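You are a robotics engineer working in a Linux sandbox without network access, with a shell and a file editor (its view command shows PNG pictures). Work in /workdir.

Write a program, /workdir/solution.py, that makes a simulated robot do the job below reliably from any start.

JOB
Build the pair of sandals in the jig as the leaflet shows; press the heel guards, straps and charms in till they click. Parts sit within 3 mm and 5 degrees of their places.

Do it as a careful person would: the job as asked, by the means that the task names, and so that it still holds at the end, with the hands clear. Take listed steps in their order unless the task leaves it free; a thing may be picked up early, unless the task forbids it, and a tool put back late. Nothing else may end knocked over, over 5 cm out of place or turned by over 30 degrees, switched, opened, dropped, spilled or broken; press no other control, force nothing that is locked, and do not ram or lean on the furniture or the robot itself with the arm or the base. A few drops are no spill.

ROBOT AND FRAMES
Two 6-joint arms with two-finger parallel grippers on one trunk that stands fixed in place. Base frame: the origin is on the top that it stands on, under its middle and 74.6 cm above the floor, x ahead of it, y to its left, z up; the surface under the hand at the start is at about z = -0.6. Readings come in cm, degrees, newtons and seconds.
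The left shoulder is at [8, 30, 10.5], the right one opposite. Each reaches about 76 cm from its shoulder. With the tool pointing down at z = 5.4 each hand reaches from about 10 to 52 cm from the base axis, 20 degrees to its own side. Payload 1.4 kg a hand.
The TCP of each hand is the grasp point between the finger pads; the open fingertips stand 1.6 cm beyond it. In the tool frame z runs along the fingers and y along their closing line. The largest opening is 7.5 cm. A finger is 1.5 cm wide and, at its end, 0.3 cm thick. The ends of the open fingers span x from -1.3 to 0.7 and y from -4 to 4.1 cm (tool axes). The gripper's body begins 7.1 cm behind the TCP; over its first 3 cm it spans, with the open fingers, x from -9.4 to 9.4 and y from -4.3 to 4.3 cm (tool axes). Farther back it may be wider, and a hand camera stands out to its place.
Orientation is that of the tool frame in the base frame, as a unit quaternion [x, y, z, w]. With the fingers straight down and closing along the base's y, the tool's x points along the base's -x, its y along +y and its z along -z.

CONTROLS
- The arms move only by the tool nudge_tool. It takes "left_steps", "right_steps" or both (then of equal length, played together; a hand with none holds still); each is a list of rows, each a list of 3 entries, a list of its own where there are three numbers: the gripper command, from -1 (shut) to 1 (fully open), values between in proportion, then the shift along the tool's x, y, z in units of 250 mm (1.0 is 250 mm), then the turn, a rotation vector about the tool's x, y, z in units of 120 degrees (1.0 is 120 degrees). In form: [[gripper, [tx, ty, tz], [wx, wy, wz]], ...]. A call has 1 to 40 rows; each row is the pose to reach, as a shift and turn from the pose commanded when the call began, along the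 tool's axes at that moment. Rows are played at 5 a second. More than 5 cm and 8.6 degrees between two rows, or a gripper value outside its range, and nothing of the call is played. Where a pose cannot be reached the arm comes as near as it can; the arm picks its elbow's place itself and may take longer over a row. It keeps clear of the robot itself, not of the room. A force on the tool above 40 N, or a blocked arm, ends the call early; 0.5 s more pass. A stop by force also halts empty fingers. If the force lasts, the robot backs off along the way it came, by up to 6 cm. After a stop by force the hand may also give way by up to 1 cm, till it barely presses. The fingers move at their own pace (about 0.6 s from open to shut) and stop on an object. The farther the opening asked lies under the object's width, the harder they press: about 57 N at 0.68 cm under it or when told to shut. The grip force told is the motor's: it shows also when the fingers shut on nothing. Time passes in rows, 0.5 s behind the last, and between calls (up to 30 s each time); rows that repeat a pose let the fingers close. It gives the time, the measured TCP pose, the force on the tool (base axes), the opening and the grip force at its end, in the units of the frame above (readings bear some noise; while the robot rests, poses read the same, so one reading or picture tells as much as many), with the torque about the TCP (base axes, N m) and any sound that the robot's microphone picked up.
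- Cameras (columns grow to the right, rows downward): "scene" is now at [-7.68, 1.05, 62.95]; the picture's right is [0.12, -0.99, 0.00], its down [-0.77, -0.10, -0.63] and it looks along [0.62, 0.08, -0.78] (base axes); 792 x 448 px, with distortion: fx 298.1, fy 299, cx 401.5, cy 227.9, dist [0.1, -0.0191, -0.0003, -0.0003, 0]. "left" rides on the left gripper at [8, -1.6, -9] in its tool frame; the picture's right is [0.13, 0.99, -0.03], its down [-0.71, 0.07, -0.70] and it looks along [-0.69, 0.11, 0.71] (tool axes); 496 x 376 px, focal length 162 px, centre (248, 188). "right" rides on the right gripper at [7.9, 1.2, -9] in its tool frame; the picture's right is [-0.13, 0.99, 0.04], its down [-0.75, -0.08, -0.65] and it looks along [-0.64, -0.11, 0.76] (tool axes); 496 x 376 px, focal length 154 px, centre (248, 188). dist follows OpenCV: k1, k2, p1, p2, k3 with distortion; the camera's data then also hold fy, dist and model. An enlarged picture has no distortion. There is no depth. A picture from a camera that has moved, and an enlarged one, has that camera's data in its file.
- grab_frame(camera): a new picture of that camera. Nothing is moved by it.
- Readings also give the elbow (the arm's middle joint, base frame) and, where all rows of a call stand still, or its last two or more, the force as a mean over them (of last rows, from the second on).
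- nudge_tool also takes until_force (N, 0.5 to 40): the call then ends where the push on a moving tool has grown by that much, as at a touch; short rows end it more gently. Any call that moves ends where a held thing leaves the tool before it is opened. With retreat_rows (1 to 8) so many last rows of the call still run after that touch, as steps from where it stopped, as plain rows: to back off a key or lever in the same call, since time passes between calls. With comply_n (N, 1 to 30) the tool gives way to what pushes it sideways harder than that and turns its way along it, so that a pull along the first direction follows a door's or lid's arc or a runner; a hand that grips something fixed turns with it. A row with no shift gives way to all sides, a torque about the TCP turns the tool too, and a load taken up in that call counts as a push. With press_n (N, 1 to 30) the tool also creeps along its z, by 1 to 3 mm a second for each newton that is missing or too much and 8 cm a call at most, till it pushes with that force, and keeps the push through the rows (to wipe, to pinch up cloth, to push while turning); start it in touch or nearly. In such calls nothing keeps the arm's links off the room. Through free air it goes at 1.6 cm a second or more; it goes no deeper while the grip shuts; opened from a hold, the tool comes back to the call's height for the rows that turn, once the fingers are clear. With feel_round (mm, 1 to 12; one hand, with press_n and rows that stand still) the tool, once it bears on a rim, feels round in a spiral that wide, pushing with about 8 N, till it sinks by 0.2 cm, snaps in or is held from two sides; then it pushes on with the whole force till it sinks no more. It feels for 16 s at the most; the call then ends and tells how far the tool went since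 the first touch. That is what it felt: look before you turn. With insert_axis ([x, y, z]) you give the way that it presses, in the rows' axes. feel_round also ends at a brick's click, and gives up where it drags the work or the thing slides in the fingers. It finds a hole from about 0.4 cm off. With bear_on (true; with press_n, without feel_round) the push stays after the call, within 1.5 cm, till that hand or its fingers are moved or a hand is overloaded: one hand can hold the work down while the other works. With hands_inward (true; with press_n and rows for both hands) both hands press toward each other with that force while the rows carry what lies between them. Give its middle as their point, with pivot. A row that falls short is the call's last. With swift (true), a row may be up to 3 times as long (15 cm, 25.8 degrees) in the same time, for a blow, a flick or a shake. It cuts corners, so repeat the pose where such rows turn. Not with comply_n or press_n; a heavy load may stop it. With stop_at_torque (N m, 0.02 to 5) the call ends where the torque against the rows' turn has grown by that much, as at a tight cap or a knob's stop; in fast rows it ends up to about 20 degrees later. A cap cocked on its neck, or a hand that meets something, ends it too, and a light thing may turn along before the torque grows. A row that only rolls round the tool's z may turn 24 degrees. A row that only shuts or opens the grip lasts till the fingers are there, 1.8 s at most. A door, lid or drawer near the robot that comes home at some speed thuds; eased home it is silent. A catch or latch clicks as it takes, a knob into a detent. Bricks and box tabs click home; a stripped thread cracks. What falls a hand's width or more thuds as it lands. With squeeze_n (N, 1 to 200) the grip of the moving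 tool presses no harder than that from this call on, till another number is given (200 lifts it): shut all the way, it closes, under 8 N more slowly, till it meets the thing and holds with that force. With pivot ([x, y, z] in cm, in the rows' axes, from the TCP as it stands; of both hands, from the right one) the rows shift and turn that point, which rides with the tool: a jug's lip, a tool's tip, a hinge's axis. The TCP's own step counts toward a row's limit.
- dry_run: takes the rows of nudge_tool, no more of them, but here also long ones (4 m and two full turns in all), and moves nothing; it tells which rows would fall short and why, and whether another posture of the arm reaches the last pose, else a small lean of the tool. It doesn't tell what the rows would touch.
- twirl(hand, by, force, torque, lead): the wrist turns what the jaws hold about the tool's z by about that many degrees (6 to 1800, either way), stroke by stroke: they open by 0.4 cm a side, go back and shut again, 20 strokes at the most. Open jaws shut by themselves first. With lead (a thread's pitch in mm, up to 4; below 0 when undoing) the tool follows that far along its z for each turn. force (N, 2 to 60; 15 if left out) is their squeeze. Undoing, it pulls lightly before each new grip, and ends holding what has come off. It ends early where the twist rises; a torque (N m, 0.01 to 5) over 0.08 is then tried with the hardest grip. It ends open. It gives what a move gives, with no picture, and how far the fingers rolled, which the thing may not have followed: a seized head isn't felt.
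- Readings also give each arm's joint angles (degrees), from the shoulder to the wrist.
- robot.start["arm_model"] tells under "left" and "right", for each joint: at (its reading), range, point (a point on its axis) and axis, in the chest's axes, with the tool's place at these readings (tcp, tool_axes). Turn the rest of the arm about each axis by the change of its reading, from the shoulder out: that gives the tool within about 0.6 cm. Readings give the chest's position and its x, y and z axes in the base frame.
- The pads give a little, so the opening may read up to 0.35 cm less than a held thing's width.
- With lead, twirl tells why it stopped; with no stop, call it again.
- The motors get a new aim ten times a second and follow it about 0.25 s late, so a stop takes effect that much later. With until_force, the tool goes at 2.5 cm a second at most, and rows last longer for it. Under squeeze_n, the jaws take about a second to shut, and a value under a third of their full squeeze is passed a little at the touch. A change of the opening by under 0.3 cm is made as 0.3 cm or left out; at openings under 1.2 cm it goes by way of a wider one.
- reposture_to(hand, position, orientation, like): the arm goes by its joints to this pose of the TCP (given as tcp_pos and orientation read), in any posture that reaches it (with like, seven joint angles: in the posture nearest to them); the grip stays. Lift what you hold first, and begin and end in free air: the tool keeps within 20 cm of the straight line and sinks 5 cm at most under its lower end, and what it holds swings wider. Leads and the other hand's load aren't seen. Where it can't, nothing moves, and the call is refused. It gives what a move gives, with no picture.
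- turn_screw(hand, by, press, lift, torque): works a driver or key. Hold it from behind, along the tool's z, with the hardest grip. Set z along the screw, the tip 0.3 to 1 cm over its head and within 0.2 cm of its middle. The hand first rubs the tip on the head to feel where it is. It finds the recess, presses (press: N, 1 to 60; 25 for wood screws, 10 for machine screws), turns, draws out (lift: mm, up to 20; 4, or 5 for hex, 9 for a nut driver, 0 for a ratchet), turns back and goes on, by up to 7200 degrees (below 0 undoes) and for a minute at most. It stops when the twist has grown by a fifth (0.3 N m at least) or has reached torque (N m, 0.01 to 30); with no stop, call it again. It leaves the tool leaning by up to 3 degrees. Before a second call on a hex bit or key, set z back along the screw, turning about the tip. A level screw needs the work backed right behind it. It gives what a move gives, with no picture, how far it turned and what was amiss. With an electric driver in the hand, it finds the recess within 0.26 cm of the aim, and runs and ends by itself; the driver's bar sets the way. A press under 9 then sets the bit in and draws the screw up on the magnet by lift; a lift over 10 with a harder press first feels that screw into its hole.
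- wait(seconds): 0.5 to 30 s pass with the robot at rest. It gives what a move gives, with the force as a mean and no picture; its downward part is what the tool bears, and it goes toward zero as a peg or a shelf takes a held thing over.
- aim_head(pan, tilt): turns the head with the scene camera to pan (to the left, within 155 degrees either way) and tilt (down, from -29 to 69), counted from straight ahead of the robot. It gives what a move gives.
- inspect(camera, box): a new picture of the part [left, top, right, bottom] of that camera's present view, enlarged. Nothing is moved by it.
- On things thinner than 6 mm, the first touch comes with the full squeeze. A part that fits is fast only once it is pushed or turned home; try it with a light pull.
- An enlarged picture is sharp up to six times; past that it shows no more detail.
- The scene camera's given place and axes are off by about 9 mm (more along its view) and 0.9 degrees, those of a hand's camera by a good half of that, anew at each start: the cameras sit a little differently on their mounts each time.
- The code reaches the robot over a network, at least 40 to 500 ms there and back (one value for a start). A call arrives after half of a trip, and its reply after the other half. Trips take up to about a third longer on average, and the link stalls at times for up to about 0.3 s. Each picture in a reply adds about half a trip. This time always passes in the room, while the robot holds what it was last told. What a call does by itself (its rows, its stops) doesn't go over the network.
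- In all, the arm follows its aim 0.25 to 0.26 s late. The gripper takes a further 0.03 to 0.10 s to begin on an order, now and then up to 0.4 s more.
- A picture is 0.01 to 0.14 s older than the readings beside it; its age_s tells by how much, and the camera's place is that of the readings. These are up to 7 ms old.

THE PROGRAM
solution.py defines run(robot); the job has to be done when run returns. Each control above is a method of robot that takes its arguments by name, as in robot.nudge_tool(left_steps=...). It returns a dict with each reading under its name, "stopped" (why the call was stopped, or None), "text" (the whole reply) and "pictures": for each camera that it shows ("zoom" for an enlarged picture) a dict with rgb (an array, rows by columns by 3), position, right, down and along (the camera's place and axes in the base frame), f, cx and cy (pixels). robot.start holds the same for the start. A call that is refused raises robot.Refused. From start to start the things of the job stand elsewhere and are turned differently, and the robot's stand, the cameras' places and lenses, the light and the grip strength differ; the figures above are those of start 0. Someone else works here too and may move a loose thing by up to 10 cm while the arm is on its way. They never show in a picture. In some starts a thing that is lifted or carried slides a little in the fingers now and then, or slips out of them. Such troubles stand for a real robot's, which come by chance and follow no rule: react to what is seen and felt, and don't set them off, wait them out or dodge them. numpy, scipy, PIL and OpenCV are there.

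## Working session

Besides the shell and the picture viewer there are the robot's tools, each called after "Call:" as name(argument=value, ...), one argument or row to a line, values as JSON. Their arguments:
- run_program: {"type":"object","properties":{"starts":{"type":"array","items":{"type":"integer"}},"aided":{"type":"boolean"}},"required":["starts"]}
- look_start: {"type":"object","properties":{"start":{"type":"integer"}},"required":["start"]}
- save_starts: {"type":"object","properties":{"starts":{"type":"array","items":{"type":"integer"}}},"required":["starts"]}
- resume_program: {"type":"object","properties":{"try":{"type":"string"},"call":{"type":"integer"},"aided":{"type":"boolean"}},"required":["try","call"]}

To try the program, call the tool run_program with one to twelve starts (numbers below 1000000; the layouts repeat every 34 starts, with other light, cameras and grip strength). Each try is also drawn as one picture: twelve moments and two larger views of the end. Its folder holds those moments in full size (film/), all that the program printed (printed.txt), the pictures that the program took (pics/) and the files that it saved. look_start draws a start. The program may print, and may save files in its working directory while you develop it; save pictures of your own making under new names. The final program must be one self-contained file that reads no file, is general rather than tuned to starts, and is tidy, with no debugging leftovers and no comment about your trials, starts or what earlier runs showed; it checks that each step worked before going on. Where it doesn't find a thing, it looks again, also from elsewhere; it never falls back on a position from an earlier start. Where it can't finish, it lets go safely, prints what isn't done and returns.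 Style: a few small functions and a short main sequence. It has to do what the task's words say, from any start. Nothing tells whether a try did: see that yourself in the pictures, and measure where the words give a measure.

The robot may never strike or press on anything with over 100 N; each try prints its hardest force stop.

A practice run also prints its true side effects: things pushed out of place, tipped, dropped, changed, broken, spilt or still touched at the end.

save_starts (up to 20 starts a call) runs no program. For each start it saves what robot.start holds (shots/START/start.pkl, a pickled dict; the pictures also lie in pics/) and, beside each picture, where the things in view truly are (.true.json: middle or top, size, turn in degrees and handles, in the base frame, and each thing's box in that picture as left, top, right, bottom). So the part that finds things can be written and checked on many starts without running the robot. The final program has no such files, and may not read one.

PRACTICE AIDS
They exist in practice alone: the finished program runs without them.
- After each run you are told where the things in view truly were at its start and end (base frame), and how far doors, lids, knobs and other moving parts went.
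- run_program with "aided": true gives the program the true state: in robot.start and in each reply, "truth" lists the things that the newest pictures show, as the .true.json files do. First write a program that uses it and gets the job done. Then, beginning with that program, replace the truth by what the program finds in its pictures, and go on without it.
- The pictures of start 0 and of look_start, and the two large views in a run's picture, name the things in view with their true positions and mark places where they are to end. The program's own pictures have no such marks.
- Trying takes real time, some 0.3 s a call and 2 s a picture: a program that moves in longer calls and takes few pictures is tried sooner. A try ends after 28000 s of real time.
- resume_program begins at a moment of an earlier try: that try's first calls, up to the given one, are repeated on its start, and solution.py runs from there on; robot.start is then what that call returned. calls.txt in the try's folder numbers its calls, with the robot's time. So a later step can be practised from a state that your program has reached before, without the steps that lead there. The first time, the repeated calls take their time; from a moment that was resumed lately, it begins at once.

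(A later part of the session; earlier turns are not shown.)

Call:
run_program(
  starts=[110,111,112,113,114,115,82,83,84,85],
)

```text
start 110: the program ran to its end; ended at 3313 s after 1671 calls; force stops 0; side effects: none; picture: runs/048_start110/film.png
truly, at the start (base frame, cm): left-foot sandal sole middle [22.4, -30.5, 0.7], turned 135.0 degrees; round heel cushion middle [15.5, 31.9, 0.1], turned -112.0 degrees; square toe cushion middle [44.9, 35.6, 0.1], turned -55.0 degrees; left-foot footbed middle [18.7, 1.1, 0.1], turned -117.0 degrees; right-foot sandal sole middle [40.1, 60.1, 0.7], turned 119.0 degrees; round heel cushion middle [19.2, 21.3, 0.1], turned 69.0 degrees; square toe cushion middle [21.4, 14.7, 0.1], turned 76.0 degrees; right-foot footbed middle [22.4, 49.1, 0.1], turned 130.0 degrees; orange heel guard middle [23.1, 9.7, 0.7], turned 17.0 degrees; orange sandal strap middle [40.6, 49.0, 2.0], turned -16.0 degrees; yellow star charm middle [37.3, 0.9, 0.4], turned -57.0 degrees; blue ball charm middle [45.6, -9.5, 0.4], turned 124.0 degrees; white cloud charm middle [53.6, -1.3, 0.2], turned -40.0 degrees; teal heel guard middle [20.1, 37.7, 0.7], turned -113.0 degrees; teal sandal strap middle [63.6, 13.2, 2.0], turned -75.0 degrees; purple flower charm middle [37.1, 23.6, 0.8], turned -68.0 degrees
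truly, at the end (base frame, cm): left-foot sandal sole middle [39.6, 21.3, 1.1], turned -98.0 degrees; round heel cushion middle [16.7, 32.0, 0.1], turned -112.0 degrees; square toe cushion middle [42.8, 20.8, 1.3], turned -98.0 degrees; left-foot footbed middle [39.8, 25.3, 2.4], turned -20.0 degrees; right-foot sandal sole middle [37.8, 11.4, 1.1], turned -99.0 degrees; right-foot footbed middle [38.1, 11.3, 2.1], turned -99.0 degrees; orange heel guard middle [32.6, 22.2, 2.7], turned -98.0 degrees; orange sandal strap middle [40.6, 49.0, 2.0], turned -16.0 degrees; yellow star charm middle [37.3, 0.9, 0.4], turned -57.0 degrees; blue ball charm middle [45.6, -9.5, 0.4], turned 124.0 degrees; white cloud charm middle [53.6, -1.3, 0.2], turned -40.0 degrees; teal heel guard middle [30.9, 12.5, 2.7], turned -100.0 degrees; teal sandal strap middle [63.6, 13.2, 2.0], turned -75.0 degrees; purple flower charm middle [32.1, -9.7, 0.4], turned 143.0 degrees; red heart charm middle [42.3, 1.0, 0.4], turned 2.0 degrees; green diamond charm middle [23.7, 16.6, 0.4], turned -53.0 degrees

start 111: the program ran to its end; ended at 2205 s after 1089 calls; force stops 0; side effects: none; picture: runs/048_start111/film.png
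truly, at the start (base frame, cm): left-foot sandal sole middle [55.0, -31.1, 0.1], turned 17.0 degrees; round heel cushion middle [17.7, 13.9, -0.6], turned -138.0 degrees; square toe cushion middle [20.5, -1.0, -0.6], turned 65.0 degrees; left-foot footbed middle [13.6, 46.0, -0.5], turned 169.0 degrees; right-foot sandal sole middle [31.0, 36.7, 0.1], turned -87.0 degrees; round heel cushion middle [43.3, -22.3, -0.6], turned 76.0 degrees; square toe cushion middle [14.6, 30.7, -0.6], turned 31.0 degrees; right-foot footbed middle [23.1, -20.5, -0.5], turned -113.0 degrees; orange heel guard middle [60.6, 7.4, 0.1], turned 147.0 degrees; orange sandal strap middle [39.1, 29.7, 1.3], turned -164.0 degrees; yellow star charm middle [26.6, -6.0, -0.3], turned 94.0 degrees; blue ball charm middle [38.1, 4.9, 0.1], turned 149.0 degrees; white cloud charm middle [47.7, 17.2, -0.4], turned -130.0 degrees; teal heel guard middle [59.5, -11.3, 0.1], turned 14.0 degrees; teal sandal strap middle [20.5, -37.0, 1.3], turned 93.0 degrees; red heart charm middle [61.5, -5.0, -0.2], turned -64.0 degrees
truly, at the end (base frame, cm): left-foot sandal sole middle [36.2, 14.5, 0.5], turned -79.0 degrees; left-foot footbed middle [36.4, 14.6, 1.5], turned -79.0 degrees; right-foot sandal sole middle [38.2, 4.6, 0.5], turned -78.0 degrees; square toe cushion middle [15.9, 30.8, -0.6], turned 40.0 degrees; right-foot footbed middle [38.4, 4.6, 1.5], turned -78.0 degrees; orange heel guard middle [29.3, 13.1, 2.1], turned -80.0 degrees; orange sandal strap middle [39.1, 29.7, 1.3], turned -164.0 degrees; yellow star charm middle [26.6, -6.0, -0.3], turned 94.0 degrees; blue ball charm middle [31.4, 50.9, -0.3], turned -173.0 degrees; white cloud charm middle [47.7, 17.2, -0.4], turned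 -130.0 degrees; teal heel guard middle [31.3, 3.2, 2.1], turned -79.0 degrees; teal sandal strap middle [20.5, -37.0, 1.3], turned 93.0 degrees; purple flower charm middle [17.2, 0.6, -0.3], turned 71.0 degrees; red heart charm middle [61.5, -5.0, -0.2], turned -64.0 degrees; green diamond charm middle [44.1, -7.6, -0.3], turned -94.0 degrees; leaflet middle [54.1, 49.5, 12.3], turned -85.0 degrees

start 112: the program ran to its end; ended at 2414 s after 1480 calls; force stops 0; side effects: none; picture: runs/048_start112/film.png
truly, at the start (base frame, cm): left-foot sandal sole middle [45.5, 10.8, 0.3], turned -69.0 degrees; square toe cushion middle [26.9, 4.7, -0.3], turned -105.0 degrees; left-foot footbed middle [21.2, -5.6, -0.3], turned 23.0 degrees; right-foot sandal sole middle [-1.5, 61.5, 0.3], turned -18.0 degrees; round heel cushion middle [7.0, 46.6, -0.3], turned 73.0 degrees; square toe cushion middle [19.7, 16.0, -0.3], turned -38.0 degrees; right-foot footbed middle [29.0, 64.8, -0.3], turned 45.0 degrees; orange heel guard middle [35.0, -6.6, 0.3], turned 116.0 degrees; orange sandal strap middle [13.0, 51.2, 1.6], turned 98.0 degrees; yellow star charm middle [29.6, 16.6, 0.0], turned 15.0 degrees; blue ball charm middle [32.2, 52.0, 0.0], turned 124.0 degrees; white cloud charm middle [25.1, 18.0, 0.0], turned -37.0 degrees; teal heel guard middle [53.5, 35.7, 0.3], turned 2.0 degrees; teal sandal strap middle [56.1, -3.4, 1.6], turned -118.0 degrees; purple flower charm middle [33.4, 39.4, 0.4], turned -19.0 degrees; red heart charm middle [45.3, 43.4, 0.0], turned 123.0 degrees
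truly, at the end (base frame, cm): left-foot sandal sole middle [27.2, 36.9, 0.7], turned -76.0 degrees; left-foot footbed middle [27.4, 37.0, 1.7], turned -76.0 degrees; square toe cushion middle [19.7, 16.0, -0.3], turned -38.0 degrees; right-foot footbed middle [29.0, 64.8, -0.3], turned 45.0 degrees; orange heel guard middle [19.7, 3.5, 1.1], turned 103.0 degrees; orange sandal strap middle [13.0, 51.2, 1.6], turned 98.0 degrees; yellow star charm middle [29.6, 16.6, 0.0], turned 15.0 degrees; blue ball charm middle [32.2, 52.0, 0.0], turned 124.0 degrees; white cloud charm middle [25.1, 18.0, 0.0], turned -37.0 degrees; teal heel guard middle [53.5, 35.7, 0.3], turned 2.0 degrees; teal sandal strap middle [56.1, -3.4, 1.6], turned -118.0 degrees; purple flower charm middle [19.3, 59.5, -0.1], turned 74.0 degrees; red heart charm middle [45.3, 43.4, 0.0], turned 123.0 degrees; green diamond charm middle [49.9, 27.7, 0.0], turned 114.0 degrees; charm holder middle [44.3, 29.1, 0.0], turned -99.0 degrees

start 113: the program ran to its end; ended at 1348 s after 646 calls; force stops 0; side effects: none; picture: runs/048_start113/film.png
truly, at the start (base frame, cm): left-foot sandal sole middle [23.8, -26.5, 0.3], turned -165.0 degrees; round heel cushion middle [22.6, 21.4, -0.4], turned 46.0 degrees; square toe cushion middle [40.9, 34.1, -0.4], turned -26.0 degrees; left-foot footbed middle [36.1, 49.4, -0.3], turned -81.0 degrees; right-foot sandal sole middle [41.8, 62.0, 0.3], turned 85.0 degrees; round heel cushion middle [20.1, 4.2, -0.4], turned 12.0 degrees; square toe cushion middle [18.2, 25.1, -0.4], turned 176.0 degrees; right-foot footbed middle [34.5, -11.9, -0.3], turned 0.0 degrees; orange heel guard middle [22.6, 38.1, 0.3], turned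 20.0 degrees; orange sandal strap middle [55.8, 32.4, 1.5], turned 31.0 degrees; yellow star charm middle [65.4, 7.2, -0.1], turned 85.0 degrees; blue ball charm middle [54.8, 25.6, -0.1], turned -77.0 degrees; white cloud charm middle [25.4, 30.5, -0.2], turned 95.0 degrees; teal heel guard middle [62.0, 3.2, 0.3], turned 102.0 degrees; teal sandal strap middle [47.1, -11.7, 1.5], turned -162.0 degrees; purple flower charm middle [46.3, 10.4, 0.3], turned -11.0 degrees
truly, at the end (base frame, cm): left-foot sandal sole middle [42.6, 21.4, 0.7], turned -102.0 degrees; square toe cushion middle [43.7, 10.7, 0.8], turned -102.0 degrees; left-foot footbed middle [42.9, 21.4, 1.7], turned -102.0 degrees; right-foot sandal sole middle [40.6, 11.4, 0.7], turned -102.0 degrees; right-foot footbed middle [40.8, 11.5, 1.7], turned -102.0 degrees; orange heel guard middle [35.7, 22.8, 2.3], turned -102.0 degrees; orange sandal strap middle [55.8, 32.4, 1.5], turned 31.0 degrees; yellow star charm middle [65.4, 7.2, -0.1], turned 85.0 degrees; blue ball charm middle [54.8, 25.6, -0.1], turned -77.0 degrees; white cloud charm middle [25.4, 30.5, -0.2], turned 95.0 degrees; teal heel guard middle [59.4, 2.3, 0.3], turned 119.0 degrees; teal sandal strap middle [46.8, -13.0, 1.5], turned -160.0 degrees; purple flower charm middle [15.1, -7.1, -0.1], turned 151.0 degrees; red heart charm middle [20.0, 20.0, 0.0], turned -61.0 degrees; green diamond charm middle [34.9, 2.3, -0.1], turned 145.0 degrees

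start 114: the program ran to its end; ended at 1539 s after 653 calls; force stops 0; side effects: none; picture: runs/048_start114/film.png
truly, at the start (base frame, cm): left-foot sandal sole middle [28.8, -40.9, 0.7], turned -141.0 degrees; round heel cushion middle [28.5, 23.0, 0.0], turned -136.0 degrees; square toe cushion middle [22.0, 52.5, 0.0], turned -118.0 degrees; left-foot footbed middle [30.5, 31.7, 0.1], turned -83.0 degrees; right-foot sandal sole middle [35.9, 39.8, 0.7], turned -90.0 degrees; round heel cushion middle [60.8, 0.7, 0.0], turned -154.0 degrees; square toe cushion middle [13.6, 1.4, 0.0], turned -151.0 degrees; right-foot footbed middle [27.6, -22.8, 0.1], turned -46.0 degrees; orange heel guard middle [60.8, 8.1, 0.7], turned 174.0 degrees; orange sandal strap middle [42.8, 20.2, 1.9], turned 66.0 degrees; yellow star charm middle [20.6, -2.9, 0.3], turned -5.0 degrees; blue ball charm middle [35.5, -0.9, 0.7], turned -11.0 degrees; white cloud charm middle [31.7, -20.7, 1.1], turned 102.0 degrees; teal heel guard middle [57.0, -22.4, 0.7], turned -76.0 degrees; teal sandal strap middle [51.7, -14.8, 1.9], turned -125.0 degrees; purple flower charm middle [37.2, 14.6, 0.3], turned 87.0 degrees
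truly, at the end (base frame, cm): left-foot sandal sole middle [35.3, 7.4, 1.1], turned -91.0 degrees; left-foot footbed middle [35.5, 7.4, 2.1], turned -91.0 degrees; right-foot sandal sole middle [35.1, -2.6, 1.1], turned -90.0 degrees; round heel cushion middle [30.0, 7.4, 1.2], turned -43.0 degrees; right-foot footbed middle [35.3, -2.6, 2.1], turned -90.0 degrees; orange heel guard middle [28.3, 7.4, 2.7], turned -91.0 degrees; orange sandal strap middle [42.8, 20.2, 1.9], turned 66.0 degrees; yellow star charm middle [20.6, -2.9, 0.3], turned -5.0 degrees; blue ball charm middle [42.7, -24.6, 0.3], turned -40.0 degrees; white cloud charm middle [14.3, 8.7, 0.2], turned -120.0 degrees; teal heel guard middle [28.0, -2.6, 2.7], turned -89.0 degrees; teal sandal strap middle [51.7, -14.8, 1.9], turned -125.0 degrees; purple flower charm middle [37.2, 14.6, 0.3], turned 87.0 degrees; red heart charm middle [14.0, -9.1, 0.2], turned -67.0 degrees; green diamond charm middle [54.2, -2.2, 0.3], turned -79.0 degrees

start 115: the program ran to its end; ended at 3367 s after 2061 calls; force stops 0; side effects: none; picture: runs/048_start115/film.png
truly, at the start (base frame, cm): left-foot sandal sole middle [21.7, -11.1, 0.2], turned 72.0 degrees; round heel cushion middle [14.7, 22.4, -0.5], turned 13.0 degrees; square toe cushion middle [30.0, -2.2, -0.5], turned -127.0 degrees; left-foot footbed middle [21.7, 50.5, -0.4], turned -88.0 degrees; right-foot sandal sole middle [26.1, 67.8, 0.2], turned -157.0 degrees; right-foot footbed middle [40.7, -5.8, -0.4], turned -85.0 degrees; orange heel guard middle [13.7, 9.9, 0.2], turned -93.0 degrees; orange sandal strap middle [26.4, -25.5, 1.4], turned -175.0 degrees; yellow star charm middle [40.7, 8.7, -0.2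], turned 36.0 degrees; blue ball charm middle [57.7, 22.5, -0.2], turned 24.0 degrees; white cloud charm middle [18.8, 49.8, 0.6], turned 130.0 degrees; teal heel guard middle [12.4, 43.5, 0.2], turned 72.0 degrees; teal sandal strap middle [40.8, 43.2, 1.4], turned -128.0 degrees; purple flower charm middle [31.2, 44.9, -0.2], turned -29.0 degrees; red heart charm middle [36.2, 18.4, 0.2], turned 146.0 degrees; green diamond charm middle [61.0, 16.3, -0.2], turned 8.0 degrees
truly, at the end (base frame, cm): left-foot sandal sole middle [34.0, 28.0, 0.6], turned -89.0 degrees; square toe cushion middle [22.3, -0.6, -0.5], turned 90.0 degrees; left-foot footbed middle [34.2, 27.9, 1.6], turned -88.0 degrees; right-foot sandal sole middle [34.0, 18.0, 0.6], turned -90.0 degrees; round heel cushion middle [16.4, 32.6, -0.5], turned 32.0 degrees; right-foot footbed middle [34.1, 18.0, 1.6], turned -89.0 degrees; orange heel guard middle [26.2, 28.5, 3.2], turned 77.0 degrees; orange sandal strap middle [26.4, -25.5, 1.4], turned -175.0 degrees; yellow star charm middle [40.7, 8.7, -0.2], turned 36.0 degrees; blue ball charm middle [57.7, 22.5, -0.2], turned 24.0 degrees; white cloud charm middle [31.6, 27.4, 2.6], turned 135.0 degrees; teal heel guard middle [12.4, 43.5, 0.2], turned 72.0 degrees; teal sandal strap middle [40.8, 43.2, 1.4], turned -128.0 degrees; purple flower charm middle [31.2, 44.9, -0.2], turned -29.0 degrees; red heart charm middle [41.8, -19.8, -0.3], turned -151.0 degrees; green diamond charm middle [61.0, 16.3, -0.2], turned 8.0 degrees

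start 82: the program ran to its end; ended at 2931 s after 1101 calls; force stops 0; side effects: none; picture: runs/048_start82/film.png
truly, at the start (base frame, cm): left-foot sandal sole middle [32.1, 30.1, 0.5], turned 100.0 degrees; round heel cushion middle [8.9, 2.0, -0.2], turned 120.0 degrees; square toe cushion middle [31.4, 42.4, -0.2], turned -12.0 degrees; left-foot footbed middle [23.2, -26.1, -0.1], turned -38.0 degrees; right-foot sandal sole middle [29.8, -46.9, 0.5], turned -72.0 degrees; round heel cushion middle [49.3, -38.9, -0.2], turned 143.0 degrees; square toe cushion middle [40.1, -34.3, -0.2], turned 129.0 degrees; right-foot footbed middle [19.8, 18.2, -0.1], turned -92.0 degrees; orange heel guard middle [60.2, -16.9, 0.5], turned 67.0 degrees; orange sandal strap middle [39.0, 18.3, 1.8], turned -7.0 degrees; yellow star charm middle [43.0, -21.4, 0.2], turned 14.0 degrees; blue ball charm middle [47.5, -21.1, 0.2], turned -3.0 degrees; white cloud charm middle [20.0, 2.3, 0.0], turned 102.0 degrees; teal heel guard middle [44.2, 9.8, 0.5], turned -145.0 degrees; teal sandal strap middle [52.3, -29.7, 1.8], turned 126.0 degrees; purple flower charm middle [13.1, -1.7, 0.2], turned -66.0 degrees
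truly, at the end (base frame, cm): left-foot sandal sole middle [36.8, -1.4, 0.9], turned -87.0 degrees; square toe cushion middle [40.5, -11.3, 1.0], turned -88.0 degrees; left-foot footbed middle [37.0, -1.4, 1.9], turned -87.0 degrees; right-foot sandal sole middle [37.3, -11.5, 0.9], turned -88.0 degrees; round heel cushion middle [49.3, -38.9, -0.2], turned 143.0 degrees; right-foot footbed middle [37.5, -11.5, 1.9], turned -88.0 degrees; orange heel guard middle [58.3, -17.7, 0.5], turned 79.0 degrees; orange sandal strap middle [39.0, 18.3, 1.8], turned -7.0 degrees; yellow star charm middle [43.0, -21.4, 0.2], turned 14.0 degrees; blue ball charm middle [47.5, -21.1, 0.2], turned -3.0 degrees; white cloud charm middle [20.0, 2.3, 0.0], turned 102.0 degrees; teal heel guard middle [30.2, -11.7, 2.5], turned -87.0 degrees; teal sandal strap middle [53.4, -31.4, 1.8], turned 125.0 degrees; purple flower charm middle [13.1, -1.7, 0.2], turned -66.0 degrees; red heart charm middle [16.2, -11.2, 0.0], turned 50.0 degrees; green diamond charm middle [29.2, 10.6, 0.1], turned 48.0 degrees

start 83: the program ran to its end; ended at 3369 s after 1713 calls; force stops 0; side effects: none; picture: runs/048_start83/film.png
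truly, at the start (base frame, cm): left-foot sandal sole middle [34.7, -25.9, 0.1], turned -109.0 degrees; round heel cushion middle [14.3, 24.5, -0.5], turned -36.0 degrees; square toe cushion middle [20.5, 19.8, -0.5], turned 90.0 degrees; left-foot footbed middle [25.0, 38.0, -0.5], turned 9.0 degrees; right-foot sandal sole middle [44.5, 58.2, 0.1], turned -132.0 degrees; round heel cushion middle [21.2, -38.8, -0.5], turned 72.0 degrees; square toe cushion middle [55.5, -4.0, -0.5], turned 105.0 degrees; right-foot footbed middle [32.4, -15.1, -0.5], turned -110.0 degrees; orange heel guard middle [9.4, 15.1, 0.2], turned -18.0 degrees; orange sandal strap middle [45.8, -20.8, 1.4], turned -123.0 degrees; yellow star charm middle [57.9, 16.8, -0.2], turned -19.0 degrees; blue ball charm middle [59.5, 11.8, -0.2], turned -40.0 degrees; white cloud charm middle [57.3, 5.6, -0.4], turned -69.0 degrees; teal heel guard middle [32.5, 29.2, 0.2], turned 86.0 degrees; teal sandal strap middle [47.5, 28.0, 1.4], turned -169.0 degrees; purple flower charm middle [49.2, -7.8, -0.2], turned -109.0 degrees
truly, at the end (base frame, cm): left-foot sandal sole middle [36.5, 16.7, 0.5], turned -95.0 degrees; round heel cushion middle [6.6, 1.5, 0.6], turned 15.0 degrees; left-foot footbed middle [36.7, 16.7, 1.5], turned -95.0 degrees; right-foot sandal sole middle [27.6, 3.4, 1.3], turned -142.0 degrees; square toe cushion middle [38.4, 6.3, -0.1], turned -95.0 degrees; right-foot footbed middle [35.3, 8.7, 0.7], turned -125.0 degrees; orange heel guard middle [29.5, 17.3, 2.1], turned -95.0 degrees; orange sandal strap middle [45.8, -20.8, 1.4], turned -123.0 degrees; yellow star charm middle [57.9, 16.8, -0.2], turned -19.0 degrees; blue ball charm middle [59.5, 11.8, -0.2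], turned -40.0 degrees; white cloud charm middle [57.3, 5.6, -0.4], turned -69.0 degrees; teal heel guard middle [30.5, 7.6, 0.9], turned -130.0 degrees; teal sandal strap middle [47.5, 28.0, 1.4], turned -169.0 degrees; purple flower charm middle [49.2, -7.8, -0.2], turned -109.0 degrees; red heart charm middle [20.7, 6.1, -0.2], turned -100.0 degrees; green diamond charm middle [45.2, -9.0, -0.2], turned -156.0 degrees

start 84: the program ran to its end; ended at 2672 s after 999 calls; force stops 0; side effects: none; picture: runs/048_start84/film.png
truly, at the start (base frame, cm): left-foot sandal sole middle [47.0, -32.8, 0.2], turned 126.0 degrees; round heel cushion middle [24.0, -39.2, -0.5], turned -24.0 degrees; square toe cushion middle [16.3, -1.8, -0.5], turned 158.0 degrees; left-foot footbed middle [34.2, 27.8, -0.4], turned 71.0 degrees; right-foot sandal sole middle [33.5, 40.5, 0.2], turned -57.0 degrees; round heel cushion middle [11.0, -5.6, -0.5], turned 40.0 degrees; square toe cushion middle [28.5, 16.9, -0.5], turned -36.0 degrees; right-foot footbed middle [18.7, -26.9, -0.4], turned 173.0 degrees; orange heel guard middle [39.7, -44.8, 0.2], turned -46.0 degrees; orange sandal strap middle [40.7, 18.5, 1.4], turned 109.0 degrees; yellow star charm middle [28.0, -14.0, -0.2], turned 173.0 degrees; blue ball charm middle [61.3, 0.2, -0.2], turned 164.0 degrees; white cloud charm middle [16.1, 8.8, -0.3], turned -146.0 degrees; teal heel guard middle [8.2, 14.4, 0.2], turned -81.0 degrees; teal sandal strap middle [32.4, -30.1, 1.4], turned 49.0 degrees; purple flower charm middle [33.6, 16.2, -0.2], turned -53.0 degrees
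truly, at the end (base frame, cm): left-foot sandal sole middle [33.8, 4.7, 0.6], turned -93.0 degrees; round heel cushion middle [24.0, -39.2, -0.5], turned -24.0 degrees; left-foot footbed middle [34.0, 4.7, 1.6], turned -93.0 degrees; right-foot sandal sole middle [33.7, 47.7, 0.2], turned -93.0 degrees; square toe cushion middle [36.4, 30.4, -0.5], turned -93.0 degrees; right-foot footbed middle [18.7, -26.9, -0.4], turned 173.0 degrees; orange heel guard middle [26.8, 5.0, 2.1], turned -94.0 degrees; orange sandal strap middle [37.5, 37.7, 1.4], turned -123.0 degrees; yellow star charm middle [28.0, -14.0, -0.2], turned 173.0 degrees; blue ball charm middle [61.3, 0.2, -0.2], turned 164.0 degrees; white cloud charm middle [16.1, 8.8, -0.3], turned -146.0 degrees; teal heel guard middle [8.2, 14.4, 0.2], turned -81.0 degrees; teal sandal strap middle [32.4, -30.1, 1.4], turned 49.0 degrees; purple flower charm middle [34.1, 18.9, -0.2], turned 40.0 degrees; red heart charm middle [36.3, -2.6, 0.1], turned -136.0 degrees; green diamond charm middle [56.1, -13.1, -0.2], turned 45.0 degrees

start 85: the program ran to its end; ended at 2734 s after 1446 calls; force stops 1, the hardest at 40 N; side effects: sandal right sole on the floor; sandal left heel is still touched; picture: runs/048_start85/film.png
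truly, at the start (base frame, cm): left-foot sandal sole middle [22.6, -36.3, 0.8], turned 43.0 degrees; round heel cushion middle [57.5, 40.0, 0.1], turned 2.0 degrees; square toe cushion middle [51.7, 18.1, 0.1], turned 49.0 degrees; left-foot footbed middle [22.0, 30.5, 0.2], turned -32.0 degrees; right-foot sandal sole middle [31.5, 49.1, 0.8], turned -69.0 degrees; round heel cushion middle [59.1, -0.8, 0.1], turned -86.0 degrees; square toe cushion middle [48.1, -15.6, 0.1], turned -151.0 degrees; right-foot footbed middle [14.7, -4.4, 0.2], turned 150.0 degrees; orange heel guard middle [33.2, 29.6, 0.8], turned 93.0 degrees; orange sandal strap middle [43.2, 26.4, 2.0], turned 150.0 degrees; yellow star charm middle [26.9, -4.3, 0.5], turned -25.0 degrees; blue ball charm middle [38.6, 31.0, 0.4], turned -15.0 degrees; white cloud charm middle [54.1, 36.1, 0.3], turned -35.0 degrees; teal heel guard middle [18.3, 16.8, 0.8], turned -73.0 degrees; teal sandal strap middle [50.3, -24.4, 2.0], turned 156.0 degrees; purple flower charm middle [39.6, -2.0, 0.9], turned -9.0 degrees
truly, at the end (base frame, cm): left-foot sandal sole middle [39.4, 10.6, 1.2], turned -101.0 degrees; round heel cushion middle [8.4, 36.8, 5.9], turned 4.0 degrees; square toe cushion middle [40.7, 0.0, 0.5], turned -104.0 degrees; left-foot footbed middle [39.6, 10.6, 2.2], turned -102.0 degrees; right-foot sandal sole middle [43.0, 35.5, -73.2], turned 94.0 degrees; round heel cushion middle [34.1, 11.6, 1.3], turned 98.0 degrees; right-foot footbed middle [37.5, 0.7, 1.2], turned -99.0 degrees; orange heel guard middle [32.5, 12.0, 2.8], turned -101.0 degrees; orange sandal strap middle [43.2, 26.4, 2.0], turned 150.0 degrees; yellow star charm middle [26.9, -4.3, 0.5], turned -25.0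 degrees; blue ball charm middle [38.6, 31.0, 0.4], turned -15.0 degrees; white cloud charm middle [54.1, 36.1, 0.3], turned -35.0 degrees; teal heel guard middle [29.2, 2.9, 2.1], turned 72.0 degrees; teal sandal strap middle [50.3, -24.4, 2.0], turned 156.0 degrees; purple flower charm middle [32.0, -17.8, 0.3], turned -79.0 degrees; red heart charm middle [43.6, -19.7, 0.4], turned -73.0 degrees
```

```bash
cd /workdir; ls; ./R 048
```

```text
B
K
L
R
S
__pycache__
build.sh
bundle.py
calibs.pkl
charmposes.pkl
ckmap.py
dev.py
devrun.py
e.py
guardposes.pkl
jigfit.pkl
jigfit2.pkl
kin.py
layouts
lib.py
mem.txt
models.py
mont.py
o1
o2
old
old_collect.py
outlines.pkl
pics
runs
sandals.py
shots
snaps.py
solution.py
src
src_046
src_047
start0
sub.py
t1.py
t10.py
t11.py
t12.py
t13.py
t14.py
t15.py
t16.py
t17.py
t18.py
t19.py
t2.py
t20.py
t21.py
t22.py
t23.py
t24.py
t25.py
t26.py
t27.py
t28.py
t29.py
t3.py
t30.py
t31.py
t32.py
t33.py
t34.py
t35.py
t36.py
t37.py
t38.py
t39.py
t4.py
t40.py
t41.py
t42.py
t43.py
t44.py
t45.py
t46.py
t47.py
t48.py
t49.py
t5.py
t50.py
t6.py
t7.py
t8.py
t9.py
v
vis.py
82 1099 O|lsol a<way@118>aa<way@142>aD.m|||lsqu aD<way@275>D<way@293>D.m|rrou SSSSSSSSSSSSSSSS GAVE@602 ||lfoo D<way@645>D<way@660>D<way@677>D<way@692>D<way@708><gone@726>lllD.m||ogua S<gone@812>lS<gone@837>lS<gone@864>lSa<way@885>SS<gone@927>lS<gone@956>lS<gone@981>lS GAVE@995 |tgua aaD...mm
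83 1711 O|||||rrou D.m<seat@281><gone@296>l25<unseen@419>l25<unseen@541>l25<unseen@663> GAVE@663 |||rfoo D............<entry@795>D....D<moved@848>D..D<moved@886>mm<seat@902>D<moved@916>D..D............<entry@1000>D<moved@1012>D............<entry@1067>D<moved@1079>a<miss@1093><gone@1106>l25<unseen@1228> GAVE@1228 |ogua aa<drop@1269>D.mm|tgua aD.<sit@1362>laD.<sit@1425>laaD<sit@1490><gone@1502>laD<sit@1553><gone@1567>lla<moved@1584>aaD..<sit@1668>llll<gone@1711> GAVE@1711 
84 997 O|lsol S<gone@143>aD.m|rsol D......<reach@225>D...<reach@259>D......<reach@302>D......<reach@346>D...<reach@379>D....<reach@418>D...<reach@449>D...<reach@482>D...<reach@511>D...<reach@542>D......<reach@585> GAVE@591 |||lfoo aD<drop@679>laaD.mmm<seat@778>mmm<seat@818>mmm<seat@853>mmm<seat@893>mm|ogua aD<sit@949>D.mm
85 1444 O||||lsqu D<drop@271>lmm|rrou D.m<FORCE@326><gone@339>llll<gone@358>llll<gone@377>l6<gone@461>l24<unseen@583>llll<gone@599>llll<gone@614>l6<gone@696> GAVE@696 |rsqu D.mmm||rfoo D.mmm|ogua aD..mmFaaaD.mm|tgua aD.mmFa<drop@1075>aaaD.<gone@1179>l23<unseen@1303>l<gone@1315>l23<unseen@1444> GAVE@1444 
110 1669 O|lsol aaD.m||lrou S<gone@241>lS<gone@262>lS<gone@282>lS<gone@303>lS<gone@325>lS<gone@345>lS<gone@366>lS<gone@387> GAVE@387 |lsqu D..mmm|||lfoo D<drop@499>l25<unseen@618>l25<unseen@737>l25<unseen@856>l25<unseen@975> GAVE@975 |rfoo aD<drop@1007>lD..mmm<seat@1070>m|ogua aD<sit@1115>aaD<sit@1190>D<sit@1219>D<sit@1253>D.<sit@1296>llll<gone@1332>l<gone@1340>l<gone@1348>l<gone@1356>laD...mm|tgua a<sit@1462>laaD...<entry@1549>D.mmFaaD.mm
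111 1087 Olll<gone@117>l7<gone@202>l23|lsol aaD.m||lrou D<drop@446>lD.mm|lsqu D.mmm||rsqu S<gone@587>lS<short@604>S<gone@626>lS<gone@653>lS<short@662>S<gone@687>lS<gone@713>lS<gone@736>lS<gone@756> GAVE@756 |lfoo aaD.m||ogua aaD.mmFaaD.mm|tgua aaD.mm
112 1478 Ol25<unseen@222>l25<unseen@344> GAVE@344 ||rsol l25<unseen@523>l25<unseen@645>l25<unseen@767>l25<unseen@889> GAVE@889 |lrou S<gone@912>lS<gone@936>lS<short@949>S<short@954>S<short@969>a<short@981>S<gone@1004>lS<gone@1029>lS<gone@1054>lS<gone@1075> GAVE@1075 |||ogua aD<short@1183>D<short@1203>D<short@1224>D<short@1245>D<short@1265>D<short@1286>D<short@1308>D<short@1328>D<short@1348>D<short@1370>D<short@1391>D<short@1411>D<short@1431>D<short@1451>D<short@1473> GAVE@1478 
113 644 O|||||rrou D<moved@274>D.m|||||tgua S<gone@459>lS<gone@487>lS<gone@513>lS<gone@536>lS<gone@560>lS<gone@588>lS<gone@619>lS<gone@644> GAVE@644 
114 651 O|lsol aaD.m||lrou S<gone@236>lS<gone@264>laD.m||||||ogua aaD.mm|tgua aa<moved@586>a<moved@592>aD.mm
115 2058 Olll<gone@108>ll<gone@116>l24<unseen@242>l24<unseen@366> GAVE@366 |lsol aaD.m|rsol SaD.m||lsqu a<way@536>aaaaaaaaaaaaaaa GAVE@818 |rrou S<short@825>S<short@837>S<short@848>S<short@861>S<short@871>S<short@879>S<short@884>S<short@889>S<short@894>S<gone@918>l<gone@933>llS<short@953>S<gone@978>lS<short@987> GAVE@987 |rsqu a<way@1003>D<moved@1019>D.m<nohand@1050>m|lfoo a<way@1065>a<drop@1081>lD.m||ogua aD<way@1157>D...<entry@1206>l25<unseen@1332>l25<unseen@1458>l25<unseen@1584> GAVE@1584 |tgua <gone@1584>lll<gone@1592>l9<gone@1681>ll<gone@1689>l24<unseen@1815>l24<unseen@1939>ll<gone@1945>ll<gone@1953>ll<gone@1961>ll<gone@1969>l9<gone@2058> GAVE@2058 
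```

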